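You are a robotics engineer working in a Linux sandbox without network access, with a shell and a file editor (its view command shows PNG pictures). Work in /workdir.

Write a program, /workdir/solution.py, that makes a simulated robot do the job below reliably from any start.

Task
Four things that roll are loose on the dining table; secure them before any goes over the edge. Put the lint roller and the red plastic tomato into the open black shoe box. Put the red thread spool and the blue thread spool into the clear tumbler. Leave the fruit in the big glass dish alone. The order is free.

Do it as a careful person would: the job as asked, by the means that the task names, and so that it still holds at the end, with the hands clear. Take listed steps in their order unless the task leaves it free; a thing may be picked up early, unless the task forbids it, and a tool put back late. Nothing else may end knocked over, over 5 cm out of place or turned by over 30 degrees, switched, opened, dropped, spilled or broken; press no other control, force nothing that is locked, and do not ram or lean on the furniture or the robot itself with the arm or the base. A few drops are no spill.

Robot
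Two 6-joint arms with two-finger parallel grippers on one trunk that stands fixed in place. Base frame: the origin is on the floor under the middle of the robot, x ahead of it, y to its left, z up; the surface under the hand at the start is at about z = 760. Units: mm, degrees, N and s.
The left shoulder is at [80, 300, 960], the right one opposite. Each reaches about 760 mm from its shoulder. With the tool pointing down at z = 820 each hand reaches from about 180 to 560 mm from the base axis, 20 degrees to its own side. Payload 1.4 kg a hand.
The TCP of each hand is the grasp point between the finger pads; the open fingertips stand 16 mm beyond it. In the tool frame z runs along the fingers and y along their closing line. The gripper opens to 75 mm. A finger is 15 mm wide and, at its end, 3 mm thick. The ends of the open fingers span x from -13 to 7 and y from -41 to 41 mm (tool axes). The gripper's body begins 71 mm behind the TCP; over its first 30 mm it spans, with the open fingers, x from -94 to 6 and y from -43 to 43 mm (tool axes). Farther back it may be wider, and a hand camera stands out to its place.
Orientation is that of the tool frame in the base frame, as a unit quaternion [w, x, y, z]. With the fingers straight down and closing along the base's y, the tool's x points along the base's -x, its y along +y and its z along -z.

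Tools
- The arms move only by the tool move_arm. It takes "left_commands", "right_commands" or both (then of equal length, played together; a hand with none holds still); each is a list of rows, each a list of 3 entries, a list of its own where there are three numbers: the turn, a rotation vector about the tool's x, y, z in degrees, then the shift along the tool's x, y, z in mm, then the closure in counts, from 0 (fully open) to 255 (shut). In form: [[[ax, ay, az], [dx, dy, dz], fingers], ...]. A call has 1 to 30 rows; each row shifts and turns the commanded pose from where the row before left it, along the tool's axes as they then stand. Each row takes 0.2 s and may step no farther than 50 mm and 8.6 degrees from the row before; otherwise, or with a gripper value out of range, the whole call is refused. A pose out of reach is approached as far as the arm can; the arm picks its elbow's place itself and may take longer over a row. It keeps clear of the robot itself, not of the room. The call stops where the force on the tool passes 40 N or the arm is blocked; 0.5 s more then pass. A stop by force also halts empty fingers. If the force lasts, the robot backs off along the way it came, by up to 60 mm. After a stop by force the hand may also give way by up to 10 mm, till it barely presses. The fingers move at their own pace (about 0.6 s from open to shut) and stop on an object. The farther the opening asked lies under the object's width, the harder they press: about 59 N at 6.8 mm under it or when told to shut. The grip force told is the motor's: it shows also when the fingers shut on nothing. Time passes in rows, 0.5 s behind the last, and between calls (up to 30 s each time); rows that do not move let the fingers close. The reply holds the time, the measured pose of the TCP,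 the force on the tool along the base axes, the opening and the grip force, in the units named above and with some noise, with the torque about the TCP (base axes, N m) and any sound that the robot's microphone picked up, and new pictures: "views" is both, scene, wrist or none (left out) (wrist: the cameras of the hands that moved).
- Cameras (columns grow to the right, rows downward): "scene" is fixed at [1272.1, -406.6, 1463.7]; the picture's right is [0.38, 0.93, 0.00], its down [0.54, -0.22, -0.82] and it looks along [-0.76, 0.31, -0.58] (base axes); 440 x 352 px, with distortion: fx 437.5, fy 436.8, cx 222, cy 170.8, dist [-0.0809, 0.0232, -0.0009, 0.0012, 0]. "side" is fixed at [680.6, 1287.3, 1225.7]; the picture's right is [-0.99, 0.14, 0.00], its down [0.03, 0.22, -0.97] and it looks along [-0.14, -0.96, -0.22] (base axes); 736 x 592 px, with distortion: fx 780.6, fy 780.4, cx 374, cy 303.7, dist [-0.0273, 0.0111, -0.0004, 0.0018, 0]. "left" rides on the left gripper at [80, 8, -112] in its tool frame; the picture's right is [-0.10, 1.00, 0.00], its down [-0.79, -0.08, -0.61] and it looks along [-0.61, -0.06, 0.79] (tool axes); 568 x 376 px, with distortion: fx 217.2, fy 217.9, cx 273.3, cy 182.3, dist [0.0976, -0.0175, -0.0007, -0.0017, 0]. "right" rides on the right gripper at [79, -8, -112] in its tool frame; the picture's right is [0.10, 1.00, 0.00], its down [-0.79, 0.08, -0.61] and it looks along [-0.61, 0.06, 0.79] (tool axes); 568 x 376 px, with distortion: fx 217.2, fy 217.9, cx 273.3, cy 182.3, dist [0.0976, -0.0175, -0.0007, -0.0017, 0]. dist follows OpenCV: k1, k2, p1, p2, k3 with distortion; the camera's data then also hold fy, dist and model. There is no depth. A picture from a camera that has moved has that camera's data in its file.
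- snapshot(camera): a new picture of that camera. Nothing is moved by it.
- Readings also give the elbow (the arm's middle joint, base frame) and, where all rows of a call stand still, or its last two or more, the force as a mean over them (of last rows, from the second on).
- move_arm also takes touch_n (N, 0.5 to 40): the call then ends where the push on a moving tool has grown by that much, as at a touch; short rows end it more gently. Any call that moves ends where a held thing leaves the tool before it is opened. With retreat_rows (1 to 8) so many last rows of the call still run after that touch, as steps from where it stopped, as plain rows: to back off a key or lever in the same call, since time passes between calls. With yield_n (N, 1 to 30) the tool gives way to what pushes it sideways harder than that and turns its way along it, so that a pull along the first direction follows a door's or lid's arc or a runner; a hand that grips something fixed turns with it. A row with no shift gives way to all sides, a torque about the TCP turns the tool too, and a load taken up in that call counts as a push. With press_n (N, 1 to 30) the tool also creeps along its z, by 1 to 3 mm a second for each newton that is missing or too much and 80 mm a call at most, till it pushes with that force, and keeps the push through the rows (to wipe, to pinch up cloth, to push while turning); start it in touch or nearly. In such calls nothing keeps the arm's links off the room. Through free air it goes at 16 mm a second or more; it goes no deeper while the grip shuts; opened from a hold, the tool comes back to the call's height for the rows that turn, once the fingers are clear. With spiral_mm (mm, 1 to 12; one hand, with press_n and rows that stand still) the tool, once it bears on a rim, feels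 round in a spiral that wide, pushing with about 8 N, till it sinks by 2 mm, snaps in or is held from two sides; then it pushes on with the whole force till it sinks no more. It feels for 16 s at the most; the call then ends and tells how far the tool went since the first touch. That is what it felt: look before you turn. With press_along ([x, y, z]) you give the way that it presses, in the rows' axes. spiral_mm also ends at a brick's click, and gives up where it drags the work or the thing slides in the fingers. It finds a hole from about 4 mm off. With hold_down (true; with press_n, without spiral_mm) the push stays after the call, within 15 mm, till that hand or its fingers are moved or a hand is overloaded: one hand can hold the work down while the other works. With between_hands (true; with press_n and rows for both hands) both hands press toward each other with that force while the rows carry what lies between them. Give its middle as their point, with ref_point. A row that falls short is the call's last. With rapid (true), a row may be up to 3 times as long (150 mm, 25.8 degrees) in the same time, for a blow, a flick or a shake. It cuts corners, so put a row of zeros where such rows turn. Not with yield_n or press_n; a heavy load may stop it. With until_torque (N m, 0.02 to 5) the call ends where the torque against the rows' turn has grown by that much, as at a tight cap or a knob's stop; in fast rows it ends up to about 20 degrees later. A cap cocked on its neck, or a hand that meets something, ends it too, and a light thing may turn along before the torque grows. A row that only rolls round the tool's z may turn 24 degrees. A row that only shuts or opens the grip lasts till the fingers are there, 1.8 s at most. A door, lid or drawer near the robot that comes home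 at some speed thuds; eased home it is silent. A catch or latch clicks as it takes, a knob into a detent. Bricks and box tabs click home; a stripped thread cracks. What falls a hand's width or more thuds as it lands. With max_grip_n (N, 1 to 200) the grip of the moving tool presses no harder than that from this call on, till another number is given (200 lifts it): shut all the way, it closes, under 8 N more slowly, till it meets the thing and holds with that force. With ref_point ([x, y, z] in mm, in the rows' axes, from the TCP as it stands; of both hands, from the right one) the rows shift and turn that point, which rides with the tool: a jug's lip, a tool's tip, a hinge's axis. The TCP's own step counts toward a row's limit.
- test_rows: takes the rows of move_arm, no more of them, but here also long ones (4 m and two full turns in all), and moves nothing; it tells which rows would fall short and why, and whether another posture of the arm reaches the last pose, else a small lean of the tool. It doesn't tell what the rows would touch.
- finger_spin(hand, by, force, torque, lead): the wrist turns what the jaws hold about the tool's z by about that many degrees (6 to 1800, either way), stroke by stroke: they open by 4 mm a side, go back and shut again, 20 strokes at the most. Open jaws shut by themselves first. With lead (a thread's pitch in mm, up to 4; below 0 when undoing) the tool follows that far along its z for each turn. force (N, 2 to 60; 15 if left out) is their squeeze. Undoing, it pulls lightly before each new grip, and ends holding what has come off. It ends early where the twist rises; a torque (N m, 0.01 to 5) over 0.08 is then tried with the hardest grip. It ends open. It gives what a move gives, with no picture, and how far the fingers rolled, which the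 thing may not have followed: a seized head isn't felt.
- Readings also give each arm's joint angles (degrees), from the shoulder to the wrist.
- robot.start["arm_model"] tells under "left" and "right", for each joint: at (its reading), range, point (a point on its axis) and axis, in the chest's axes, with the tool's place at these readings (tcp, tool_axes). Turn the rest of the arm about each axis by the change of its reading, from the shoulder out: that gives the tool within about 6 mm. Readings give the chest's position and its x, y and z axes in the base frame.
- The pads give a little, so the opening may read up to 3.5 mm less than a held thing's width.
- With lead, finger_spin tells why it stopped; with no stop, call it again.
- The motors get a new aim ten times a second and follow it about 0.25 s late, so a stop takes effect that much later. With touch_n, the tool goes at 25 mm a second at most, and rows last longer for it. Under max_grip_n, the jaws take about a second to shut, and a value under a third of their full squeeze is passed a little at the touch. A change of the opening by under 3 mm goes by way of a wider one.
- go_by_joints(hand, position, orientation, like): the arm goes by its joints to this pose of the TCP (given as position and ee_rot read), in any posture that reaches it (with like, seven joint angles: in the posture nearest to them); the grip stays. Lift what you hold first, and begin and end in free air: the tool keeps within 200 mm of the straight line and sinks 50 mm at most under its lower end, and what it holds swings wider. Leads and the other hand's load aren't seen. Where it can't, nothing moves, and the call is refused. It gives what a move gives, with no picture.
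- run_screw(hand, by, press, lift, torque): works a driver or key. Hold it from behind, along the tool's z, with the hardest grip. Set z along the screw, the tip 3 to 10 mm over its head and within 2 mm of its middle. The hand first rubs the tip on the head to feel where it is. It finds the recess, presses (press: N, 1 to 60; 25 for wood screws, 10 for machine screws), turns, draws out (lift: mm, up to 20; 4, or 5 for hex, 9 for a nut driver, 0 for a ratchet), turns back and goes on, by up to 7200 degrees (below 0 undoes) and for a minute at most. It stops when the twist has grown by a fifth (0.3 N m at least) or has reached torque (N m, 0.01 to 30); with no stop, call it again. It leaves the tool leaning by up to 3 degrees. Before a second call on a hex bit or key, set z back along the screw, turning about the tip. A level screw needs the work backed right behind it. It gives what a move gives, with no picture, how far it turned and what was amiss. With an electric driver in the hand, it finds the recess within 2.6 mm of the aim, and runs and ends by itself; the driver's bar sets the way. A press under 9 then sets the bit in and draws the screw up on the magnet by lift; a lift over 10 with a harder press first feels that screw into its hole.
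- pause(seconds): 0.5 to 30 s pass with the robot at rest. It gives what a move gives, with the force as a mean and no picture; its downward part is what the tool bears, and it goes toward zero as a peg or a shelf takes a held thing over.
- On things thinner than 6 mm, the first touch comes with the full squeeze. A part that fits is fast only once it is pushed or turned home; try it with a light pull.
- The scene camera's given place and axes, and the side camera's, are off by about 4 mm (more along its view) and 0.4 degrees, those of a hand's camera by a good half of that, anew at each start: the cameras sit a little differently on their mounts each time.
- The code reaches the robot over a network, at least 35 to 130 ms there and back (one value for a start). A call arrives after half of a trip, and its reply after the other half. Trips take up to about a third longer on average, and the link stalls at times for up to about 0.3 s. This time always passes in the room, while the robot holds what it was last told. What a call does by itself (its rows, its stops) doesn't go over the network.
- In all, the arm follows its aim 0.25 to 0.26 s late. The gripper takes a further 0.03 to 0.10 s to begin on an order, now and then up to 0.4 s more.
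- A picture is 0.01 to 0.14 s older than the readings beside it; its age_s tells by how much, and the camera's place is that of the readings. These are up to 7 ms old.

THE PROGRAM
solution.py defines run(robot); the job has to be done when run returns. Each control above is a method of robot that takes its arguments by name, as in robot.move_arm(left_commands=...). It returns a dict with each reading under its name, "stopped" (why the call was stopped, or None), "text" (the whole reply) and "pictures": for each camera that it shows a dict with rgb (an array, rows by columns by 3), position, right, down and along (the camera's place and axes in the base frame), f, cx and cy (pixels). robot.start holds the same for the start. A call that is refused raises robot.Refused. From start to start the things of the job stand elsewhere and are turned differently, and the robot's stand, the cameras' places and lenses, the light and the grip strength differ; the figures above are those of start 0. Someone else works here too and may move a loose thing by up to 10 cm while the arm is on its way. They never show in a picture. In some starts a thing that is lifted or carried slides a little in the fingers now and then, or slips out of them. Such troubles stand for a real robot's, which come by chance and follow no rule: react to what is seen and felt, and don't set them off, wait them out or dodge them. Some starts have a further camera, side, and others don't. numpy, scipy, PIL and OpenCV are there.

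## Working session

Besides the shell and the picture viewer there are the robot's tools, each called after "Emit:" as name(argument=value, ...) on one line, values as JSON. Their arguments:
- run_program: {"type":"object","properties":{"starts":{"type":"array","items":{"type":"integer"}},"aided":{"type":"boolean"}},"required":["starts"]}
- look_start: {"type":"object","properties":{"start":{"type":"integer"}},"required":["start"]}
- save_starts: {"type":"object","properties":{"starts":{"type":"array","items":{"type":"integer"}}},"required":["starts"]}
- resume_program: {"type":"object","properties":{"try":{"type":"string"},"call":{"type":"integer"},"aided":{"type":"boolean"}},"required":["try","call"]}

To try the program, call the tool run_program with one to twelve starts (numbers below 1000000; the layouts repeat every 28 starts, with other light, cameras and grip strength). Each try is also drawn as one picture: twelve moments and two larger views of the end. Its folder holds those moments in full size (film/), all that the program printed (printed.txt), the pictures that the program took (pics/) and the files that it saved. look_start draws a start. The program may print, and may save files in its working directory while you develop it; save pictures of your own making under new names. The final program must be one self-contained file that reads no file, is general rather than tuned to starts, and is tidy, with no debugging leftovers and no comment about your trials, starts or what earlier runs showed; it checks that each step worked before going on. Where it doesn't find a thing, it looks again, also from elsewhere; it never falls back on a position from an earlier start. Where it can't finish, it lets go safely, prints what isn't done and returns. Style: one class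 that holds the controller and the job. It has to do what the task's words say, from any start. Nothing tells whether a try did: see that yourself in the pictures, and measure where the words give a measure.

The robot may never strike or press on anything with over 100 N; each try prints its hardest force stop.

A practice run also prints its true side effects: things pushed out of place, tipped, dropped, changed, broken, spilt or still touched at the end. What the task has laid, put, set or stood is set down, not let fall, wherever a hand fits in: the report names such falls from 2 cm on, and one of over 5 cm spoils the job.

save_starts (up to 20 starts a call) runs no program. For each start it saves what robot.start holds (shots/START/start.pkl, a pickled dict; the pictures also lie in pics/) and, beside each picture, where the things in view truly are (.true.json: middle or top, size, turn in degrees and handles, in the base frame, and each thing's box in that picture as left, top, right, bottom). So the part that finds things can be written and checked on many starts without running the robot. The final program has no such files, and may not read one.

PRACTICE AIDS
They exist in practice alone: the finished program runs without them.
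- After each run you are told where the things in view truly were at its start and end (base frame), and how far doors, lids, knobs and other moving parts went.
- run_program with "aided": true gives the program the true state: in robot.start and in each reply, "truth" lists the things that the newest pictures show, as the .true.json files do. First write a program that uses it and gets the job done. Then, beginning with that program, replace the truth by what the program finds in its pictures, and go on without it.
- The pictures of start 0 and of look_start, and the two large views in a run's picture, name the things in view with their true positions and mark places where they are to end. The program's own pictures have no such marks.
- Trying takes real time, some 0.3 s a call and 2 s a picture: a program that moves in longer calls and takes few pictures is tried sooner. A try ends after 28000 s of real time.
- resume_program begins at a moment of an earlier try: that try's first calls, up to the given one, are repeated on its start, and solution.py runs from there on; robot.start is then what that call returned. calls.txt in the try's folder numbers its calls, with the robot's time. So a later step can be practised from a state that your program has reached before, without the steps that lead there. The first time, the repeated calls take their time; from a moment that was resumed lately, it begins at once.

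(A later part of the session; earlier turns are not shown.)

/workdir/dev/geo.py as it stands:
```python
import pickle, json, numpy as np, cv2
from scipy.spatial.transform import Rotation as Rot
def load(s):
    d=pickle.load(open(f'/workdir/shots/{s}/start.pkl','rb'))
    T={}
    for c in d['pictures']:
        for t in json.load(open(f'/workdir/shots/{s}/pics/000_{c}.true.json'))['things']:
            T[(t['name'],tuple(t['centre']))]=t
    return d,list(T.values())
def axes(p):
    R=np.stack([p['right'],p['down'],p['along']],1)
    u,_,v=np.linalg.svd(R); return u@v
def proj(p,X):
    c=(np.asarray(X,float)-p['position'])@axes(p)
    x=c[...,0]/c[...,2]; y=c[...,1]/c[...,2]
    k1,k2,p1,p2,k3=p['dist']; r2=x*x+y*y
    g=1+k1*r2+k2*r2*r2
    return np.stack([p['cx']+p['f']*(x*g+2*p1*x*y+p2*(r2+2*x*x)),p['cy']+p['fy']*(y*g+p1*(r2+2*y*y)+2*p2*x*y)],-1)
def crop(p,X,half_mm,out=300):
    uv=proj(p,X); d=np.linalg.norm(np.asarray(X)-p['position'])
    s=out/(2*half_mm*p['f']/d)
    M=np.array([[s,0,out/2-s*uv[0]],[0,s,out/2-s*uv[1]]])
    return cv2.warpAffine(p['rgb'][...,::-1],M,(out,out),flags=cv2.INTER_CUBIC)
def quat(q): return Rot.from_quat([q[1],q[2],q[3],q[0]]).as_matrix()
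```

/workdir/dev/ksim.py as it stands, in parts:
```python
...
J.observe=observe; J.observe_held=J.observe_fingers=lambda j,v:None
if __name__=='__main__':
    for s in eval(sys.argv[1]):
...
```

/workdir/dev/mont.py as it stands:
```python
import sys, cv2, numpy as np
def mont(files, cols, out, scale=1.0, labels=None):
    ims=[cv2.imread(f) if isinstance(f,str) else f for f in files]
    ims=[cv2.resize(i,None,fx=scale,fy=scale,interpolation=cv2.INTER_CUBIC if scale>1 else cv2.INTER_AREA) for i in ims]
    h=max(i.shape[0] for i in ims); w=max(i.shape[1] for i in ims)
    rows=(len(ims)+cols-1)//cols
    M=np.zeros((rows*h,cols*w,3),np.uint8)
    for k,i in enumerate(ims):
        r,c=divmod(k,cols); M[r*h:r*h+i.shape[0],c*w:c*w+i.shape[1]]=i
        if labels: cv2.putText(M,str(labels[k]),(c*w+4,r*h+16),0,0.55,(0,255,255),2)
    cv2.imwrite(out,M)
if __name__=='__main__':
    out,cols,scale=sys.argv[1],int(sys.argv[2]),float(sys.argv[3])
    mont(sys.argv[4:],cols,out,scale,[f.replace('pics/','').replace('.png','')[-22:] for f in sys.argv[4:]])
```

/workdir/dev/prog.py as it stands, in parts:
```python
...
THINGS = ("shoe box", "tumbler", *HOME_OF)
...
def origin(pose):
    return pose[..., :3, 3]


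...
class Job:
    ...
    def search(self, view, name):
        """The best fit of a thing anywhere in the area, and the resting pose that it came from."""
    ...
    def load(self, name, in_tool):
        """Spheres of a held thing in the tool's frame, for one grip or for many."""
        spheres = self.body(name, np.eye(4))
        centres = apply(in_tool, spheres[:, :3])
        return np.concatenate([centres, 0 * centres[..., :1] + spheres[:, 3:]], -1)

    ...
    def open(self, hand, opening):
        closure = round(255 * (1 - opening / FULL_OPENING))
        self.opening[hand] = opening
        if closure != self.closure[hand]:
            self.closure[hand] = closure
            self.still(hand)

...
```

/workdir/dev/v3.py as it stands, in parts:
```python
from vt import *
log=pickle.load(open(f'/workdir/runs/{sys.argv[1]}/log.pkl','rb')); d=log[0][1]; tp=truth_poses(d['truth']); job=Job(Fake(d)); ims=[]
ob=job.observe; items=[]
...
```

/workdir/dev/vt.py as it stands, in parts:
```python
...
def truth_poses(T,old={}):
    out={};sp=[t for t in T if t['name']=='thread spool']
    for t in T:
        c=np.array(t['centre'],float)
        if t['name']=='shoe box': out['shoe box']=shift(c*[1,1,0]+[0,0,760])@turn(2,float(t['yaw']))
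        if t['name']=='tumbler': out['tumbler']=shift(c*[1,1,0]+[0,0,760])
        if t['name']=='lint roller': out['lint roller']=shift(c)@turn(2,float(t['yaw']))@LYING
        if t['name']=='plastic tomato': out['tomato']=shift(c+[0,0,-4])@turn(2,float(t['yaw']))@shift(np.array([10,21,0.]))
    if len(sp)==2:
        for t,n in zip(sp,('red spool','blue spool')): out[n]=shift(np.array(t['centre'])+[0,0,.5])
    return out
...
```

View /workdir/runs/006_start1/film.png

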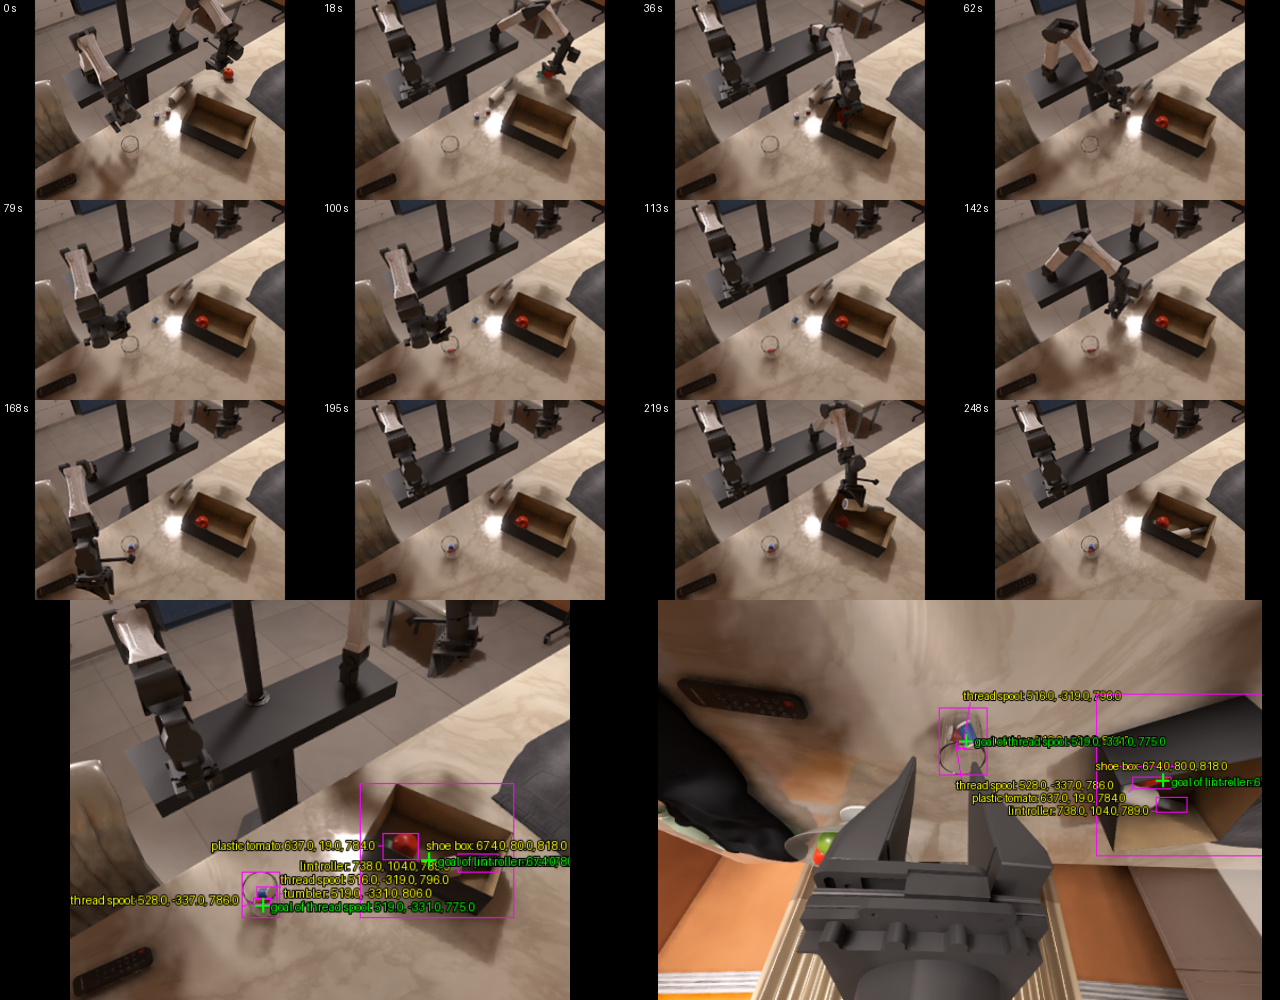

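```bash
cd /workdir; cat runs/006_start1/events.txt | cut -c1-190
```

```text
[0] observe scene shoe box d1 q0.88 sh1.00 su0 ch[-5.7 -4.8  0.5] at[673.8  84.4 760. ] 0.6s
[0] observe scene tumbler d1 q0.94 sh1.00 su1 ch[-2.2 -2.9  6.9] at[ 513.6 -321.7  760.2] 0.3s
[0] observe scene tomato d1 q0.87 sh1.00 su0 ch[-13.    3.9  -8.2] at[455.3 432.4 791.9] 0.1s
[0] observe scene red spool d1 none 0.1s
[0] observe scene blue spool d1 none 0.2s
[0] observe_fingers left [-0.6  1.7 -1.5 -0.1 -0.1  0. ] 0.0s
[0] observe left shoe box d1 q0.98 sh0.33 su2 ch[ -2.  -20.8   8.3] at[673.1  78.  759.8] 0.4s
[0] observe left tumbler d1 none 0.1s
[0] observe left lint roller d1 none 0.5s
[0] observe left tomato d1 q0.79 sh0.75 su0 ch[-0.8  2.5 -2.5] at[450.1 425.7 791. ] 0.0s
[0] observe left red spool d1 none 0.1s
[0] observe left blue spool d1 q0.67 sh1.00 su0 ch[ 2.1 -1.2 -2.8] at[357.2 183.8 773.8] 0.1s
[0] observe_fingers right [ 1.9  3.2 -2.4 -0.1  0.2  0. ] 0.0s
[0] observe right shoe box d0 q0.64 sh0.50 su2 ch[ 19.4 -19.4 -15.2] at[673.3  79.2 760.1] 0.0s
[0] observe right tumbler d1 q0.86 sh0.55 su2 ch[3.8 0.  1.9] at[ 516.2 -326.4  760.7] 0.2s
[0] observe right lint roller d1 q0.61 sh0.98 su1 ch[-26.1   3.3   3.9] at[ 783.9 -544.   785.2] 0.5s
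[0] observe right red spool d1 q0.95 sh1.00 su0 ch[ 3.3  8.3 -0. ] at[447.3 -44.1 781.5] 0.1s
[0] plan left lint roller inf 0.0s
[0] plan right lint roller inf 0.2s
[0] plan left tomato 0.9 [-28.  12. -10.   0.  -4.   2.   1.] [ 29.  15. -23. -96. -26.  -0.  28.  18.   4.  -2.] 2.1s
[0] plan right tomato inf 0.2s
[0] route right 13 0.0s
[1] follow right [ 347.5 -340.4 1032.8] miss [-1.   0.2  0.5] F[-0.5, 0.4, -2.7] w75.1 0.0s
[1] route left 16 0.0s
[2] follow left [439.  442.9 886. ] miss [-0.7  0.9 -1.7] F[-9.7, -5.6, -0.8] w75.1 0.0s
[3] observe_fingers left [-0.6  2.2 -1.5 -0.  -0.1  0.1] 0.0s
[3] observe left shoe box d0 q0.97 sh0.31 su2 ch[-1.2  3.1 -3.8] at[673.1  79.8 759.9] 0.0s
[3] observe left tomato d1 q0.83 sh1.00 su2 ch[-4.3  4.8  7. ] at[448.6 426.9 790.1] 0.0s
[3] observe left red spool d0 q0.87 sh1.00 su2 ch[ -0.4 -10.5  -0.4] at[445.7 -47.4 782.3] 0.0s
[3] revise_grasp [-34.  13. -10.   0.  -3.   1.   1.] 0.5s
[4] follow left [439.5 443.4 835.4] miss [-0.6 -0.1 -1.4] F[-1.9, -0.2, 1.7] w75.1 0.0s
[4] settle [-0.6 -0.1 -1.4 -0.3  0.2  0. ] 0.0s
[5] observe_fingers left [-0.6  2.2 -1.4 -0.  -0.   0.1] 0.0s
[5] observe left tumbler d0 q0.46 sh1.00 su1 ch[-3.7 -0.3  1.7] at[ 514.4 -326.8  760.5] 0.0s
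[5] observe left tomato d1 q0.80 sh1.00 su2 ch[-3.5  4.2  6.4] at[449.1 427.8 790.3] 0.0s
[5] observe left red spool d0 q0.82 sh1.00 su2 ch[ 1.4 -6.2 -3.4] at[445.9 -46.4 781.6] 0.0s
[5] revise_grasp [-39.  13. -10.   0.  -3.   1.   1.] 0.6s
[6] follow left [444.1 428.9 793.8] miss [-1.9 -1.6 -1.4] F[3.2, 0.9, 0.6] w75.1 0.0s
[7] follow left [445.8 430.5 795.3] miss [-0.2 -0.   0. ] F[3.9, 1.9, -1.5] w75.1 0.0s
[7] settle [-0.2 -0.   0.   0.   0.1  0.2] 0.0s
[8] observe_fingers left [-0.8  2.3 -1.5 -0.   0.   0.1] 0.0s
[8] observe left shoe box d0 q0.86 sh0.18 su0 ch[-0.   0.4 -0.6] at[673.3  81.5 759.3] 0.0s
[8] observe left tumbler d0 q0.43 sh1.00 su1 ch[ 1.8 -0.3  0.7] at[ 514.1 -326.6  761.1] 0.0s
[8] observe left tomato d1 q0.85 sh0.88 su3 ch[-0.5 -0.2  2.8] at[448.7 428.4 791.2] 0.0s
[8] observe left red spool d0 q0.81 sh1.00 su1 ch[-0.3 -8.1 -2.1] at[445.6 -46.1 781.3] 0.0s
[8] settle [ 0.4  0.5 -1.9 -0.1 -0.2 -0. ] 0.0s
[11] follow left [439.7 444.1 838. ] miss [-0.9 -0.6 -0.2] F[5.6, 2.0, -1.3] w68.8 0.0s
[12] observe_held [-3.4 -0.7  2.3] [-23.1 -16.3 -95.9] 0.0s
[12] observe left tumbler d0 q0.46 sh1.00 su1 ch[-2.4 -0.1  1.6] at[ 513.8 -326.8  761.5] 0.0s
[12] observe left red spool d0 q0.80 sh1.00 su2 ch[ 2.3 -7.6 -3.1] at[445.8 -46.  781.1] 0.0s
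[12] pick tomato err [ 0.8  0.1  0.1  1.   0.3 -1.4] 2.0s
[12] revise_release True [ 53.  19. -23. -74. -24.   2.  33.   9.   5.  -1.] gap 11 1.4s
[12] route left 40 0.7s
[13] follow left [599.7  47.  942.7] miss [ 1.2 -2.5 -1.3] F[-11.5, 5.8, -3.9] w68.8 0.0s
[14] observe_held [-2.4  0.4 -3.1] [-23.1 -16.3 -95.9] 0.0s
[14] observe left shoe box d1 q0.78 sh0.33 su4 ch[ 8.4 -1.3  5.8] at[673.9  80.3 759.1] 0.8s
[14] revise_release False [ 55.  18. -24. -75. -24.   4.  32.   9.   5.  -1.] gap 9 0.6s
[15] follow left [603.5  48.  947.7] miss [ 2.4 -0.2  5.2] F[3.0, -2.4, 0.2] w68.8 0.0s
[16] follow left [607.   44.8 836.9] miss [-1.8  0.3 -1.3] F[-7.2, 3.9, 1.0] w68.8 0.0s
[16] settle [-1.8  0.3 -1.3  0.2  0.4  0.1] 0.0s
[17] observe_held [-5.5 -0.9 -0.2] [-23.1 -16.3 -95.9] 0.0s
[17] revise_release False [ 54.  18. -24. -74. -24.   5.  31.   9.   5.  -1.] gap 12 0.5s
[18] follow left [613.4  23.5 800.2] miss [-0.3  0.5 -0.2] F[-8.5, 4.8, 0.2] w68.8 0.0s
[18] settle [-0.3  0.5 -0.2  0.   0.   0. ] 0.0s
[18] release toma l at [616.4  27.6 802.3] tilt 75
[21] follow left [597.8  46.3 944.8] miss [0.6 0.8 0. ] F[0.9, -1.1, -2.8] w75.1 0.0s
[22] observe left shoe box d0 q0.72 sh0.57 su14 ch[-1.3  8.8  3.1] at[674.3  80.2 759.2] 0.0s
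[22] observe left tomato d1 q0.91 sh0.91 su2 ch[-1.3  2.2 11.8] at[618.6  31.3 799. ] 0.0s
[22] deliver ok 4.5s
[22] plan left lint roller inf 0.0s
[22] plan right lint roller inf 0.2s
[22] plan left red spool 10.8 [-13.  52.   0.   3.  -6.  -7.   0.] [-53.  82.  -2. -12.   4.  64.  56.  53.   1.  -1.] 2.2s
[22] plan right red spool 5.0 [32. 45.  0.  0. -9. 23.  6.] [77. 43.  2. -2.  1. 53. 42. 19.  2. -3.] 3.1s
[22] route left 28 0.0s
[23] follow left [ 326.3  409.9 1034.9] miss [-3.8  0.8  2.6] F[3.3, 0.4, 2.5] w75.1 0.0s
[24] route right 19 0.0s
[25] follow right [391.1 -83.2 862. ] miss [-2.  -1.4 -3.9] F[1.3, 1.3, 2.8] w55.9 0.0s
[26] observe_fingers right [ 1.7  3.2 -2.7 -0.   0.3 -0. ] 0.0s
[26] observe right shoe box d0 q0.87 sh0.55 su20 ch[  0.3   5.8 -15.2] at[674.4  82.5 758.7] 0.1s
[26] observe right red spool d1 q0.96 sh1.00 su1 ch[ 7.5  6.4 -2.8] at[460.8 -55.  780.7] 0.2s
[26] revise_grasp [32. 44.  0.  0. -8. 23.  5.] 0.6s
[27] follow right [424.6 -77.4 812.3] miss [-2.4 -1.1 -4. ] F[-6.0, -3.3, 3.0] w55.9 0.0s
[28] follow right [426.5 -76.2 816.1] miss [-0.5  0.1 -0.2] F[-1.2, -0.2, -1.5] w55.9 0.0s
[28] settle [-0.5  0.1 -0.2  0.1  0.  -0. ] 0.0s
[29] observe_fingers right [ 1.8  3.2 -3.1 -0.1  0.2 -0. ] 0.0s
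[29] observe right red spool d1 q0.92 sh1.00 su1 ch[2.6 0.4 0.7] at[461.7 -54.7 780.6] 0.0s
[29] revise_grasp [32. 44.  0.  0. -8. 23.  5.] 0.5s
[30] follow right [455.9 -56.9 785.6] miss [-2.2  0.  -3.2] F[-3.3, -1.3, 3.2] w55.9 0.0s
[31] follow right [457.5 -57.  787.1] miss [-0.7 -0.1 -1.7] F[-0.4, 0.5, -2.9] w55.9 0.0s
[31] settle [-0.7 -0.1 -1.7  0.   0.2 -0.1] 0.0s
[32] observe_fingers right [ 1.8  3.2 -2.9 -0.   0.2 -0. ] 0.0s
[32] observe right red spool d1 q0.88 sh1.00 su1 ch[ 0.6 -0.5  2.5] at[461.6 -54.6 780.8] 0.0s
[33] follow right [457.5 -56.5 788.4] miss [-0.5  0.4 -0.7] F[-2.7, 0.1, -2.0] w55.9 0.0s
[33] settle [-0.5  0.4 -0.7  0.1  0.1 -0. ] 0.0s
[36] follow right [426.9 -76.1 816.5] miss [-1.2 -0.3 -0.4] F[3.6, 1.7, -1.2] w25.5 0.0s
[37] observe_held [ 0.2  0.  12.5] [-71.9   0.2 -69.5] 0.0s
[37] observe right shoe box d0 q0.71 sh0.29 su2 ch[ 1.5  0.9 -2.8] at[675.2  83.6 758.8] 0.1s
[37] pick red spool err [ 0.1 -1.4  1.5 -2.2  1.  -3. ] 2.3s
[37] revise_release True [73. 42.  4. -1.  1. 54. 38. 14.  1. -1.] gap 12 1.2s
[37] route right 22 0.3s
[38] follow right [ 500.1 -334.5  928.4] miss [-0.1 -1.8 -1.9] F[-7.6, 4.2, -1.5] w25.5 0.0s
[39] observe_held [ 0.2  0.4 12.6] [-71.4   1.  -70. ] 0.0s
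[39] observe right shoe box d0 q0.95 sh0.44 su5 ch[-0.   7.7  8. ] at[676.4  84.3 759.1] 0.1s
[39] observe right tumbler d1 q0.94 sh1.00 su20 ch[ 9.2 -4.8  0.5] at[ 521.1 -327.2  761.2] 0.0s
[39] revise_release False [73. 42.  3. -1.  1. 54. 38. 14.  1. -1.] gap 12 0.5s
[40] follow right [ 505.5 -335.8  930.3] miss [ 0.1 -0.5 -0.5] F[-2.7, -0.2, -0.5] w25.5 0.0s
[41] follow right [ 518.3 -335.9  875.6] miss [-1.   0.4 -1.4] F[-2.3, 0.1, 0.4] w25.5 0.0s
[41] settle [-1.   0.4 -1.4 -0.1 -0.1  0.2] 0.0s
[42] observe_held [-0.2  0.4 13.7] [-72.    1.9 -69.4] 0.0s
[42] observe right shoe box d0 q0.77 sh0.36 su3 ch[-1.3  2.9  2.7] at[676.7  84.8 758.5] 0.0s
[42] observe right tumbler d0 q0.81 sh0.78 su4 ch[ 2.9 -1.6  0.4] at[ 522.8 -327.8  761. ] 0.0s
[42] revise_release False [73. 42.  3. -1.  1. 54. 38. 14.  1. -1.] gap 12 0.4s
[43] follow right [ 519.8 -337.6  861.3] miss [-0.3 -1.  -1.2] F[1.9, -1.3, 2.0] w25.5 0.0s
[43] settle [-0.3 -1.  -1.2 -0.2  0.2  0.2] 0.0s
[43] release red  r at [ 521.6 -328.5  851.2] tilt 85
[46] follow right [ 506.3 -336.   930.8] miss [-0.4  0.7 -0.5] F[0.2, 1.2, -1.9] w35.5 0.0s
[47] observe right shoe box d0 q0.85 sh0.61 su4 ch[0.9 0.  0.5] at[676.9  84.8 758.5] 0.1s
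[47] observe right tumbler d0 q0.94 sh1.00 su4 ch[ 1.5 -1.9  0.7] at[ 523.4 -328.2  761.1] 0.0s
[47] observe right red spool d1 q0.97 sh0.37 su0 ch[-2.6 -0.1 -0.3] at[ 535.3 -328.7  788.1] 0.3s
[47] deliver ok 3.3s
[47] plan left lint roller inf 0.0s
[47] plan right lint roller inf 0.2s
[47] plan left blue spool 23.8 [-60. -30.  -3.   1.  -8.  27.   5.] [ 97. -48. -66. -13.  10.  92.  -2.  82.   4.  13.] 3.2s
[47] plan right blue spool 17.1 [151.  28.  -0.   1.  -3.   7.   1.] [-52.  25.  -5.  -1.  -1.  61.  18.  29.   1.  -0.] 4.5s
[48] route right 40 0.3s
[49] follow right [364.3 156.6 867.4] miss [-1.2  3.1  1.8] F[3.0, 3.7, 1.4] w55.5 0.0s
[50] observe right blue spool d1 none 0.2s
[50] pick HITCH the blue spool is not where it was
[50] viewpoint left [360.3 184.9 773.8] [ 21.  26.  94.  75. -27. -14.] c0.4 0.0s
[50] viewpoint right [360.3 184.9 773.8] [ 53.  48.  44.  71.  15. -66.] c0.1 0.0s
[50] route right 13 0.0s
[51] follow right [363.8 117.  946. ] miss [-2.1 -1.  -4.5] F[3.5, 4.2, -0.9] w55.5 0.0s
[52] observe right blue spool d1 none 0.3s
[52] viewpoint left [360.3 184.9 773.8] [ 11.  15. 100.  67. -22.  -3.] c0.3 0.0s
[52] viewpoint right [360.3 184.9 773.8] [ 66.  48.  44.  69.  -5. -12.] c0.6 0.0s
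[52] route right 40 0.0s
[53] follow right [ 346.9 -339.9 1033.8] miss [-1.6  0.6  1.5] F[6.1, -0.3, 4.5] w55.5 0.0s
[53] route left 13 0.0s
[54] follow left [350.7 291.4 937.1] miss [-1.7 -0.6 -2.9] F[-4.0, -0.1, -1.2] w75.1 0.0s
[55] observe left shoe box d0 q0.95 sh0.47 su1 ch[-2.7  1.  -1.1] at[676.6  85.2 758.4] 0.1s
[55] observe left lint roller d0 q0.53 sh0.49 su2 ch[-2.   0.3  4.7] at[ 805.1 -554.   787.3] 0.0s
[55] observe left blue spool d1 q0.83 sh1.00 su0 ch[-3.6  2.9  0.7] at[ 452.9 -142.2  774. ] 0.2s
[55] plan left lint roller inf 0.0s
[55] plan right lint roller inf 0.2s
[55] plan left blue spool 27.3 [-139.   50.    0.    2.  -13.   85.    7.] [-56.  88.  -1. -11.  10.  79.  25.  29.  -5.   1.] 4.1s
[55] plan right blue spool 6.1 [67. -8. -0.  0. -0. -7. -4.] [-104.   -3.   -2.   -1.    1.   62.   -0.   -1.    4.   -6.] 3.9s
[55] route left 13 0.0s
[56] follow left [ 329.4  409.4 1034.1] miss [-0.7  0.3  1.7] F[-2.8, -1.0, -3.8] w75.1 0.0s
[56] route right 25 0.0s
[57] follow right [ 459.8 -134.9  874.1] miss [1.9 1.9 0.1] F[4.1, 2.8, 1.4] w55.5 0.0s
[58] observe right shoe box d0 q0.86 sh0.27 su3 ch[-3.3  1.5 -0.7] at[675.8  85.  758. ] 0.0s
[58] observe right blue spool d1 q0.83 sh1.00 su2 ch[ 2.3 -5.6 -4.1] at[ 454.1 -148.3  772.8] 0.0s
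[58] revise_grasp [67. -8. -0.  0. -0. -7. -4.] 0.5s
[59] follow right [ 451.9 -145.5  822.9] miss [-0.9  0.   0.1] F[0.0, 1.2, -0.5] w55.5 0.0s
[59] settle [-0.9  0.   0.1 -0.1  0.3 -0. ] 0.0s
[60] observe right shoe box d0 q0.82 sh0.19 su3 ch[ 3.3 -1.5  0. ] at[675.6  85.2 758.1] 0.0s
[60] observe right blue spool d1 q0.88 sh1.00 su1 ch[ 1.5 -0.8  3.1] at[ 454.6 -148.4  772.9] 0.0s
[60] revise_grasp [66. -8.  0.  0. -0. -7. -4.] 0.5s
[61] follow right [ 454.9 -150.3  778.9] miss [-0.7  0.4  0.6] F[0.6, 1.2, 4.1] w55.5 0.0s
[61] settle [-0.7  0.4  0.6  0.   0.1  0.2] 0.0s
[62] observe right shoe box d0 q0.98 sh0.13 su0 ch[0.5 0.  0.6] at[675.6  85.4 758.1] 0.1s
[62] observe right blue spool d1 q0.92 sh1.00 su1 ch[ 1.1 -0.2  0.9] at[ 454.9 -148.2  772.9] 0.0s
[62] settle [-1.6  0.2  0.4  0.   0.2  0.2] 0.0s
[65] follow right [ 452.7 -145.1  822. ] miss [-0.9  0.3 -0.9] F[0.0, 0.1, -2.0] w25.9 0.0s
[66] observe_held [-1.8 -4.5  5.9] [-99.4  -2.6 -10.2] 0.1s
[66] observe right shoe box d0 q0.96 sh0.16 su1 ch[ 0.3 -2.  -1.5] at[675.7  85.5 758.1] 0.1s
[66] pick blue spool err [ 0.1 -1.3  1.3 -2.2  0.8 -3.3] 1.9s
[66] revise_release True [-94.  -3.  -1.  -4.   2.  62.  -0.  -1.   4.  -4.] gap 12 1.4s
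[66] route right 28 0.3s
[68] follow right [ 524.5 -328.8  924. ] miss [ 0.4 -1.2 -0.6] F[-5.2, 0.3, -2.3] w25.9 0.0s
[69] observe_held [-0.2 -4.6  6.5] [-99.7   1.9  -8.1] 0.0s
[69] observe right tumbler d1 q0.98 sh0.70 su1 ch[-2.1  1.2  1.5] at[ 522.7 -327.7  761.1] 0.0s
[69] observe right red spool d0 q0.84 sh0.61 su2 ch[-5.9 -9.4  8.4] at[ 529.5 -337.1  798.4] 0.0s
[69] revise_release False [-95.  -2.  -0.  -4.   3.  62.  -0.  -0.   4.  -4.] gap 12 0.5s
[70] follow right [ 523.2 -327.4  922.6] miss [-0.9  0.1 -2.4] F[-1.0, -0.6, -1.8] w25.9 0.0s
[71] follow right [ 522.1 -327.7  871.8] miss [-1.5 -0.2 -1.8] F[-3.3, 0.0, 1.2] w25.9 0.0s
[71] settle [-1.5 -0.2 -1.8  0.1  0.5  0. ] 0.0s
[72] observe_held [ 0.3 -4.6  5.8] [-99.6   3.5  -7.9] 0.0s
[72] observe right tumbler d0 q0.97 sh0.68 su2 ch[0.6 1.6 1.6] at[ 523.  -327.5  761. ] 0.0s
[72] observe right red spool d0 q0.89 sh0.33 su0 ch[-0.5  0.3 -0.7] at[ 529.3 -336.8  798.3] 0.0s
[72] revise_release False [-95.  -1.  -0.  -4.   3.  62.  -0.  -0.   4.  -4.] gap 12 0.5s
[73] follow right [ 523.6 -326.4  859.9] miss [-0.   0.3  1.9] F[0.0, -0.4, 1.9] w25.9 0.0s
[73] settle [-0.   0.3  1.9 -0.1 -0.1  0.4] 0.0s
[73] release blue r at [ 519.  -325.7  854.1] tilt 3
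[76] follow right [ 523.7 -327.1  925.8] miss [-0.4 -0.1  1.4] F[6.5, -0.1, 0.4] w35.9 0.0s
[77] observe right tumbler d0 q0.97 sh0.88 su1 ch[-1.  -0.9  2. ] at[ 522.9 -327.5  761. ] 0.0s
[77] observe right red spool d0 q0.56 sh0.79 su1 ch[-1.2  0.7  0.1] at[ 529.  -336.3  798. ] 0.0s
[77] observe right blue spool d1 q0.78 sh0.90 su6 ch[-7.7  8.2  3.2] at[ 511.4 -317.9  794.8] 0.0s
[77] deliver ok 3.6s
[77] plan left lint roller inf 0.0s
[77] plan right lint roller inf 0.2s
[77] viewpoint left [ 805.6 -553.8  787.4] [-32.  70.  44. -10. -35. 106.] c19.4 0.0s
[77] viewpoint right [ 805.6 -553.8  787.4] [-19.  53.  49.  33.  -7. 106.] c0.6 0.0s
[77] route right 13 0.0s
[78] follow right [ 693.2 -496.2  959.1] miss [-0.8  1.5 -0.1] F[-14.9, 5.4, -1.8] w35.9 0.0s
[79] observe right lint roller d1 none 0.0s
[79] viewpoint left [ 805.6 -553.8  787.4] [-50.  71.  39.  -7.  -5. 107.] c14.9 0.0s
[79] viewpoint right [ 805.6 -553.8  787.4] [-35.  60.  47.  31.  27. 103.] c1.0 0.0s
[79] route right 13 0.0s
[80] follow right [ 650.7 -578.3  939.9] miss [-0.5 -0.9  2.7] F[-13.5, 9.6, -0.4] w35.9 0.0s
[81] observe right lint roller d1 none 0.0s
[81] viewpoint left [ 805.6 -553.8  787.4] [-49.  73.  39. -14.  -8. 107.] c15.0 0.0s
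[81] viewpoint right [ 805.6 -553.8  787.4] [-34.  48.  43.  48.  22. 104.] c3.1 0.0s
[81] route right 13 0.0s
[82] follow right [ 624.9 -553.3 1034.3] miss [ 0.5 -0.3  0.1] F[2.1, -1.5, -1.7] w35.9 0.0s
[83] observe right lint roller d1 none 0.1s
[84] observe scene tumbler d0 q0.95 sh1.00 su2 ch[-0.4  0.5  2.5] at[ 522.8 -327.5  761.1] 0.0s
[84] observe scene tomato d0 q0.85 sh0.84 su3 ch[-0.5 -5.1 16.1] at[617.   36.  805.3] 0.0s
[84] observe scene red spool d0 q0.43 sh1.00 su2 ch[-2.2 -0.6 -6.1] at[ 529.2 -336.8  797.8] 0.0s
[84] observe scene blue spool d0 q0.48 sh0.70 su2 ch[ -2.5   0.2 -12.8] at[ 512.4 -319.2  790.6] 0.0s
[84] viewpoint left [420.   0. 785.] [-18.  26.  83.  59. -20. -25.] c0.8 0.0s
[84] viewpoint right [420.   0. 785.] [ 2. 47. 70. 75. 44. 78.] c0.8 0.0s
[84] route right 34 0.0s
[85] follow right [ 469.  -136.3  924.5] miss [-1.7  0.4  1.2] F[-0.4, 0.5, 0.4] w35.9 0.0s
[86] observe right shoe box d0 q0.66 sh0.44 su6 ch[-1.7  4.3  5.5] at[676.1  86.5 758.3] 0.1s
[86] observe right lint roller d1 none 0.6s
[86] observe right tomato d0 q0.91 sh0.72 su7 ch[ -5.6 -11.4   9.6] at[617.8  35.7 804.5] 0.0s
[86] viewpoint left [420.   0. 785.] [-18.  23.  87.  56. -21. -31.] c0.8 0.0s
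[86] viewpoint right [420.   0. 785.] [17. 22. 90. 54. 24. 43.] c0.6 0.0s
[86] route right 13 0.0s
[87] follow right [404.5 -90.6 958.5] miss [-0.5  1.4  1.9] F[5.3, 1.1, 1.2] w35.9 0.0s
[88] observe right shoe box d0 q0.76 sh0.71 su1 ch[-2.5  2.5 -0.7] at[676.1  86.3 758.2] 0.1s
[88] observe right tumbler d0 q0.80 sh1.00 su2 ch[ 1.7  1.1 -0.3] at[ 523.3 -327.3  761.2] 0.0s
[88] observe right lint roller d1 none 0.7s
[88] observe right blue spool d0 q0.67 sh1.00 su19 ch[6.4 1.2 7.3] at[ 515.4 -316.9  799. ] 0.0s
[88] viewpoint left [ 420. -200.  785.] [-26.  41.  72.  56. -34. -55.] c2.5 0.0s
[88] viewpoint right [ 420. -200.  785.] [-4. 16. 93. 63. 20. -0.] c0.3 0.0s
[88] route right 13 0.0s
[89] follow right [ 398.4 -265.7  958.5] miss [-0.3  1.2  2. ] F[4.5, 0.1, 0.3] w35.9 0.0s
[90] observe right shoe box d0 q0.80 sh0.74 su1 ch[-2.4  0.  -1.5] at[676.1  86.6 758.2] 0.1s
[90] observe right tumbler d0 q0.88 sh0.53 su2 ch[-2.1 -0.9  1. ] at[ 523.7 -327.2  761. ] 0.0s
[90] observe right lint roller d1 q0.71 sh0.98 su1 ch[ -0.2 -14.5   1.7] at[384.6 103.1 785.2] 0.7s
[90] observe right blue spool d0 q0.65 sh0.91 su4 ch[ 3.9 -0.5 -0.8] at[ 515.9 -317.   800.3] 0.0s
[90] plan left lint roller 12.5 [-84.   0.  -3.  -1.   9.  15.  -2.] [-104.   23.   39.   60.   17.   -0.   48.   26.   21.  -13.] 3.3s
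[90] plan right lint roller 19.5 [  8. -35.   2.   5. -20.  -2.   1.] [132.  11. -54.  43.   5.   0.   4. -14.  14.  15.] 3.3s
[90] route right 13 0.0s
[91] follow right [ 348.3 -340.1 1033.9] miss [-0.2  0.4  1.6] F[-0.7, 1.4, -4.2] w35.9 0.0s
[91] route left 34 0.0s
[92] follow left [385.1  75.8 882.6] miss [ 0.5 -1.3  0. ] F[-6.4, 6.5, -1.9] w75.1 0.0s
[93] observe left shoe box d0 q0.80 sh0.36 su5 ch[-5.6  1.5 -0.1] at[675.6  87.5 757.9] 0.0s
[93] observe left lint roller d1 q0.83 sh0.76 su1 ch[-1.7  0.3  1.3] at[383.2 105.1 785.5] 0.0s
[93] observe left tomato d0 q0.59 sh0.78 su2 ch[ 6.8 -1.7 -7.2] at[617.9  38.  802.4] 0.0s
[93] revise_grasp [-86.   0.  -4.  -0.   8.  11.  -2.] 0.5s
[94] follow left [395.2  69.4 829.5] miss [-1.7  2.4 -3.4] F[-1.0, -0.6, 1.0] w75.1 0.0s
[95] follow left [396.7  67.2 834.6] miss [-0.2  0.1  1.7] F[-1.6, 2.0, -1.2] w75.1 0.0s
[95] settle [-0.2  0.1  1.7  0.2  0.1 -0. ] 0.0s
[96] observe left shoe box d0 q0.91 sh0.30 su3 ch[-1.9 -0.3  1.9] at[675.3  88.1 757.9] 0.1s
[96] observe left lint roller d1 q0.80 sh0.73 su0 ch[-0.5  0.3 -0.1] at[383.1 105.3 785.6] 0.0s
[96] revise_grasp [-86.  -0.  -3.  -0.   8.  11.  -2.] 0.5s
[97] follow left [390.6  73.3 787.8] miss [-1.8  0.7 -0.6] F[-0.7, -0.3, 2.1] w75.1 0.0s
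[97] settle [-1.8  0.7 -0.6  0.   0.3  0.2] 0.0s
[98] observe left shoe box d0 q0.86 sh0.11 su1 ch[-1.5 -0.2 -0.6] at[675.3  88.3 757.9] 0.1s
[98] observe left lint roller d1 q0.69 sh0.68 su0 ch[-0.4 -0.5 -1. ] at[382.9 105.3 785.5] 0.7s
[98] settle [-0.9  0.7  0.  -0.   0.2  0.3] 0.0s
[101] follow left [395.7  68.4 830.4] miss [-0.9  1.2 -2.5] F[0.2, -0.3, -2.3] w48.8 0.0s
[102] observe_held [31.7 -0.9  4.5] [-99.9  -1.4   3.9] 0.1s
[102] observe left shoe box d0 q0.89 sh0.33 su2 ch[-1.4  0.2  1.8] at[675.1  88.7 757.9] 0.1s
[102] pick lint roller err [ 1.3  1.2 -1.1  1.5  0.4 -1.4] 2.5s
[102] revise_release True [-100.   26.   39.   62.   16.   -1.   51.   35.   23.   -6.] gap 10 1.3s
[102] route left 25 0.6s
[103] follow left [640.3 102.  931.6] miss [ -7.8   1.9 -17.2] F[-9.9, 1.6, 0.7] w48.8 0.0s
[104] observe_held [32.   0.5  2.3] [-100.    -0.1    0.6] 0.0s
[104] observe left shoe box d1 q0.96 sh0.19 su15 ch[2.5 7.3 3.8] at[674.4  89.2 757.8] 0.6s
[104] observe left tomato d0 q0.69 sh1.00 su7 ch[ 4.4  2.2 -1.6] at[617.5  39.6 801.1] 0.0s
[104] revise_release False [-93.  27.  39.  66.  11.   2.  48.  32.  21.  -6.] gap 7 0.4s
[104] revise_release True [-93.  27.  40.  66.  11.   2.  48.  32.  21.  -4.] gap 7 1.0s
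[104] route left 13 0.0s
[105] follow left [655.7  94.9 944.2] miss [ -3.9   0.6 -10.7] F[-7.4, 3.8, -0.5] w48.8 0.0s
[106] observe_held [32.2  0.2  2. ] [-100.    -0.1   -0.4] 0.0s
[106] observe left shoe box d1 none 0.5s
[106] observe left tomato d0 q0.68 sh1.00 su0 ch[-0.3 -3.4 -3.7] at[617.6  39.6 801. ] 0.0s
[107] observe scene shoe box d1 q0.86 sh0.84 su0 ch[7.  1.7 0.5] at[670.9  91.8 760.1] 0.5s
[107] observe scene tumbler d0 q0.94 sh1.00 su2 ch[-0.3  0.7  1. ] at[ 523.1 -325.1  760.9] 0.0s
[107] observe scene tomato d0 q0.95 sh0.72 su1 ch[ 4.7 -8.3 16.4] at[617.4  39.6 801.2] 0.0s
[107] observe scene red spool d0 q0.47 sh1.00 su1 ch[-0.4 -0.6 -1.2] at[ 530.  -334.6  797.8] 0.0s
[107] revise_release False [-96.  27.  40.  66.  14.   5.  48.  29.  20.  -4.] gap 13 0.4s
[108] follow left [652.5 103.3 947.9] miss [ -3.2   2.9 -13.9] F[2.5, -1.1, -3.8] w48.8 0.0s
[109] follow left [678.3  93.7 851.8] miss [-4.9  1.6 -9.2] F[-8.4, 2.4, -0.8] w48.8 0.0s
[110] follow left [679.9  93.9 856.1] miss [-3.3  1.7 -4.9] F[-12.6, 3.0, -0.9] w48.8 0.0s
[111] follow left [680.8  92.2 858.1] miss [-2.4  0.  -2.9] F[-10.5, 3.9, -1.2] w48.8 0.0s
[111] settle [-2.4  0.  -2.9  0.2  0.7 -0. ] 0.0s
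[112] observe_held [32.1  0.4  1.6] [-100.    -0.1    1.4] 0.0s
[112] observe left shoe box d1 q0.84 sh0.18 su0 ch[-0.  -1.1  0.5] at[671.1  91.4 760.2] 0.5s
[112] observe left tomato d0 q0.84 sh0.47 su2 ch[2.3 4.4 2.2] at[617.9  39.5 801. ] 0.0s
[112] revise_release False [-96.  28.  40.  65.  14.   7.  52.  28.  19.  -2.] gap 12 0.4s
[113] follow left [709.3 107.1 822.8] miss [-2.3  2.7 -6.3] F[-16.3, 2.9, 0.5] w48.8 0.0s
[114] follow left [710.7 105.4 827.5] miss [-0.8  1.  -1.6] F[-3.4, 1.0, -1.1] w48.8 0.0s
[114] settle [-0.8  1.  -1.6  0.2  0.4 -0.1] 0.0s
[114] release lint l at [724.5 131.8 815.2] tilt 20
[117] follow left [656.1  97.2 961.2] miss [-0.5  0.3 -2.3] F[8.4, -2.2, -1.0] w65.9 0.0s
[118] observe left shoe box d0 q0.99 sh0.16 su1 ch[ 2.8 -0.1  1.4] at[671.5  91.  760.1] 0.0s
[118] observe left lint roller d1 q0.79 sh0.48 su6 ch[  3.3 -36.7   1. ] at[727.6  96.9 788.5] 0.5s
[118] observe left tomato d0 q0.65 sh1.00 su4 ch[ 3.1  1.7 -0.5] at[617.9  40.  800.9] 0.0s
[118] deliver ok 7.3s
[118] route left 28 0.0s
[119] follow left [ 330.6  411.9 1033.6] miss [0.5 2.7 1.3] F[1.3, 0.5, 0.1] w65.9 0.0s
```

```bash
cd /workdir; cat > dev/an.py <<'E'
from vt import *
import glob,re
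def named(T,last):
    out={}; sp=[]
    for t in T:
        n={'plastic tomato':'tomato'}.get(t['name'],t['name'])
        if n=='thread spool': sp.append(t)
        elif n in THINGS or 'remote' in n: out[n]=t
    if len(sp)==2: out['red spool'],out['blue spool']=sp
    elif sp:
        c=np.array(sp[0]['centre']); k=[n for n in('red spool','blue spool') if n in last]
        if k: out[min(k,key=lambda n:np.linalg.norm(c-last[n]['centre']))]=sp[0]
    return out
def truth_of(L):
    last={}; R=[]
    for n,k,o,j in L:
        cur=named(o.get('truth',[]),last); last={**last,**cur}; R.append((cur,last))
    return R
if __name__=='__main__':
  for run in sys.argv[1:]:
    for d in sorted(glob.glob(f'/workdir/runs/{run}*')):
        L=pickle.load(open(d+'/log.pkl','rb')); R=truth_of(L); E=open(d+'/events.txt').read().split('\n')
        print('==',d.split('/')[-1]); out=[]
        prev={}; bad={}
        for i,((n,k,o,j),(cur,last)) in enumerate(zip(L,R)):
            held=j['held']['name'] if j and j['held'] else None
            for m,t in cur.items():
                c=np.array(t['centre'],float)
                if m in prev and m!=held and np.linalg.norm(c-prev[m][1])>2.4: out.append((i,f'  {m} moved [{prev[m][0]}..{i}] {c-prev[m][1]} to {c} yaw {t["yaw"]}'))
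                prev[m]=(i,c)
            if j:
                for m,P in j['place'].items():
                    if m in last:
                        c=np.array(last[m]['centre'],float); e=np.linalg.norm((origin(P)-c)[:2])
                        b=e>(45 if m=='tomato' else 25)
                        if b and not bad.get(m): out.append((i,f'  !! {m} est {origin(P)} true {c}'))
                        bad[m]=b
        for e in E:
            if re.search(r'HITCH|STOP|\] release|\] pick',e): out.append((int(e[1:e.index(']')])+.5,e[:110]))
        for i,s in sorted(out,key=lambda x:x[0]): print(s if s[0]=='[' else f'[{i}]'+s)
E
cd dev; OMP_NUM_THREADS=1 python3 an.py 006; python3 -c "
import pickle
L=pickle.load(open('../runs/006_start0/log.pkl','rb'))
for i in range(0,14): print(i,L[i][0],list(L[i][2].get('pictures',{})),[t['name'][:6] for t in L[i][2].get('truth',[])])
print(L[0][2]['truth'][4])"
```

```text
== 006_start0
[16] pick lint roller err [ 0.4  0.2  0.3  1.6  0.7 -4.1] 3.2s
[25]  shoe box moved [24..25] [3. 4. 0.] to [705.  67. 818.] yaw 144.0
[29] release lint l at [744.4  26.9 804.5] tilt -0
[30]  shoe box moved [29..30] [3. 3. 0.] to [708.  70. 818.] yaw 143.0
[30]  lint roller moved [29..30] [ 21.   5. -15.] to [766.  34. 789.] yaw 101.0
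[39]  tomato moved [38..39] [13.  0. -4.] to [539. 351. 792.] yaw 137.0
[40]  tomato moved [39..40] [ 5.  5. -6.] to [544. 356. 786.] yaw 128.0
[40]  !! tomato est [499.4 340.4 789.8] true [544. 356. 786.]
[40] pick HITCH the tomato has moved
[47]  tomato moved [46..47] [ 1. -3. -4.] to [544. 354. 782.] yaw 117.0
[52] pick tomato err [ 0.2 -0.7  1.6  1.  -0.8 -4.1] 2.3s
[58] release toma l at [634.9 107.4 796. ] tilt 77
[59]  tomato moved [58..59] [ 2.  1. -3.] to [659. 127. 785.] yaw 156.0
[74] pick red spool err [ 0.7 -0.8  0.6  0.9 -1.8  2.2] 1.9s
[80] release red  r at [ 695.4 -250.9  849.2] tilt 80
[81]  red spool moved [80..81] [  2.   9. -54.] to [ 700. -244.  793.] yaw 103.0
[95]  blue spool moved [94..95] [3. 0. 1.] to [ 444. -404.  782.] yaw -143.0
[98] pick blue spool err [ 0.3 -0.5  0.8  0.1 -0.8  1.8] 1.7s
[106] release blue r at [ 704.6 -252.1  849.9] tilt 73
[107]  blue spool moved [106..107] [ 11.  -5. -14.] to [ 718. -257.  834.] yaw -80.0
== 006_start1
[1]  !! blue spool est [359.  185.3 773.8] true [ 439. -124.  781.]
[1]  !! lint roller est [ 784.6 -544.4  785.2] true [383. 101. 785.]
[6]  tomato moved [5..6] [  2.  -4. -11.] to [446. 400. 785.] yaw -7.0
[7]  tomato moved [6..7] [2. 1. 1.] to [448. 401. 786.] yaw -5.0
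[9]  tomato moved [8..9] [ 2.  2. -1.] to [450. 403. 785.] yaw -6.0
[12] pick tomato err [ 0.8  0.1  0.1  1.   0.3 -1.4] 2.0s
[18] release toma l at [616.4  27.6 802.3] tilt 75
[19]  tomato moved [18..19] [ 5.  0. -8.] to [647.  18. 790.] yaw 89.0
[21]  tomato moved [20..21] [-8.  7.  0.] to [639.  25. 790.] yaw 87.0
[21]  shoe box moved [20..21] [-5.  6.  0.] to [673.  80. 818.] yaw -157.0
[37] pick red spool err [ 0.1 -1.4  1.5 -2.2  1.  -3. ] 2.3s
[38]  blue spool moved [37..38] [ 11. -24.  -7.] to [ 450. -148.  774.] yaw 23.0
[43] release red  r at [ 521.6 -328.5  851.2] tilt 85
[44]  red spool moved [43..44] [ 16.   5. -68.] to [ 529. -337.  786.] yaw -32.0
[50] pick HITCH the blue spool is not where it was
[63]  blue spool moved [62..63] [-2. -2.  0.] to [ 448. -150.  774.] yaw 28.0
[66] pick blue spool err [ 0.1 -1.3  1.3 -2.2  0.8 -3.3] 1.9s
[73] release blue r at [ 519.  -325.7  854.1] tilt 3
[74]  blue spool moved [73..74] [  0.   8. -60.] to [ 516. -319.  796.] yaw 124.0
[102] pick lint roller err [ 1.3  1.2 -1.1  1.5  0.4 -1.4] 2.5s
[114] release lint l at [724.5 131.8 815.2] tilt 20
[115]  tomato moved [114..115] [-2. -7. -6.] to [637.  19. 784.] yaw 60.0
[115]  lint roller moved [114..115] [ 10. -14. -25.] to [737. 104. 789.] yaw -113.0
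[115]  !! lint roller est [724.5 131.8 787. ] true [737. 104. 789.]
0 start ['scene', 'right', 'left', 'side'] ['thread', 'tumble', 'thread', 'plasti', 'shoe b', 'lint r', 'roll o']
1 move_arm [] ['thread', 'tumble', 'thread', 'plasti', 'shoe b', 'lint r', 'roll o']
2 move_arm ['right'] ['thread', 'tumble', 'thread', 'plasti', 'shoe b', 'lint r', 'roll o']
3 move_arm [] ['thread', 'tumble', 'thread', 'plasti', 'shoe b', 'lint r', 'roll o']
4 move_arm [] ['thread', 'tumble', 'thread', 'plasti', 'shoe b', 'lint r', 'roll o']
5 move_arm ['left'] ['thread', 'tumble', 'thread', 'plasti', 'shoe b', 'lint r', 'roll o']
6 move_arm [] ['thread', 'tumble', 'thread', 'plasti', 'shoe b', 'lint r', 'roll o']
7 move_arm [] ['thread', 'tumble', 'thread', 'plasti', 'shoe b', 'lint r', 'roll o']
8 move_arm [] ['thread', 'tumble', 'thread', 'plasti', 'shoe b', 'lint r', 'roll o']
9 move_arm [] ['thread', 'tumble', 'thread', 'plasti', 'shoe b', 'lint r', 'roll o']
10 move_arm ['left'] ['thread', 'tumble', 'thread', 'plasti', 'shoe b', 'lint r', 'roll o']
11 move_arm [] ['thread', 'tumble', 'thread', 'plasti', 'shoe b', 'lint r', 'roll o']
12 move_arm ['left'] ['thread', 'tumble', 'thread', 'plasti', 'shoe b', 'lint r', 'roll o']
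13 move_arm [] ['thread', 'tumble', 'thread', 'plasti', 'shoe b', 'lint r', 'roll o']
{'name': 'shoe box', 'centre': [702.0, 62.0, 818.0], 'size': [311.0, 191.0, 116.0], 'yaw': 146.0, 'tilt': 0, 'foot_top_z': [760.0, 876.0]}
```

```bash
cd /workdir
cat dev/mont.py; ls runs/006_start1/pics | head -20; cd dev; python3 - <<'E'
import pickle,cv2,numpy as np
L=pickle.load(open('../runs/006_start1/log.pkl','rb'))
ims=[L[0][2]['pictures']['left']['rgb'],L[0][2]['pictures']['right']['rgb'],L[86][2]['pictures']['right']['rgb'],L[88][2]['pictures']['right']['rgb']]
cv2.imwrite('m1.png',np.vstack([np.hstack(ims[:2]),np.hstack(ims[2:])])[...,::-1])
E
```

```text
import sys, cv2, numpy as np
def mont(files, cols, out, scale=1.0, labels=None):
    ims=[cv2.imread(f) if isinstance(f,str) else f for f in files]
    ims=[cv2.resize(i,None,fx=scale,fy=scale,interpolation=cv2.INTER_CUBIC if scale>1 else cv2.INTER_AREA) for i in ims]
    h=max(i.shape[0] for i in ims); w=max(i.shape[1] for i in ims)
    rows=(len(ims)+cols-1)//cols
    M=np.zeros((rows*h,cols*w,3),np.uint8)
    for k,i in enumerate(ims):
        r,c=divmod(k,cols); M[r*h:r*h+i.shape[0],c*w:c*w+i.shape[1]]=i
        if labels: cv2.putText(M,str(labels[k]),(c*w+4,r*h+16),0,0.55,(0,255,255),2)
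    cv2.imwrite(out,M)
if __name__=='__main__':
    out,cols,scale=sys.argv[1],int(sys.argv[2]),float(sys.argv[3])
    mont(sys.argv[4:],cols,out,scale,[f.replace('pics/','').replace('.png','')[-22:] for f in sys.argv[4:]])
000_left.json
000_left.png
000_right.json
000_right.png
000_scene.json
000_scene.png
000_side.json
000_side.png
004_left.json
004_left.png
007_left.json
007_left.png
010_left.json
010_left.png
015_left.json
015_left.png
018_left.json
018_left.png
022_left.json
022_left.png
```

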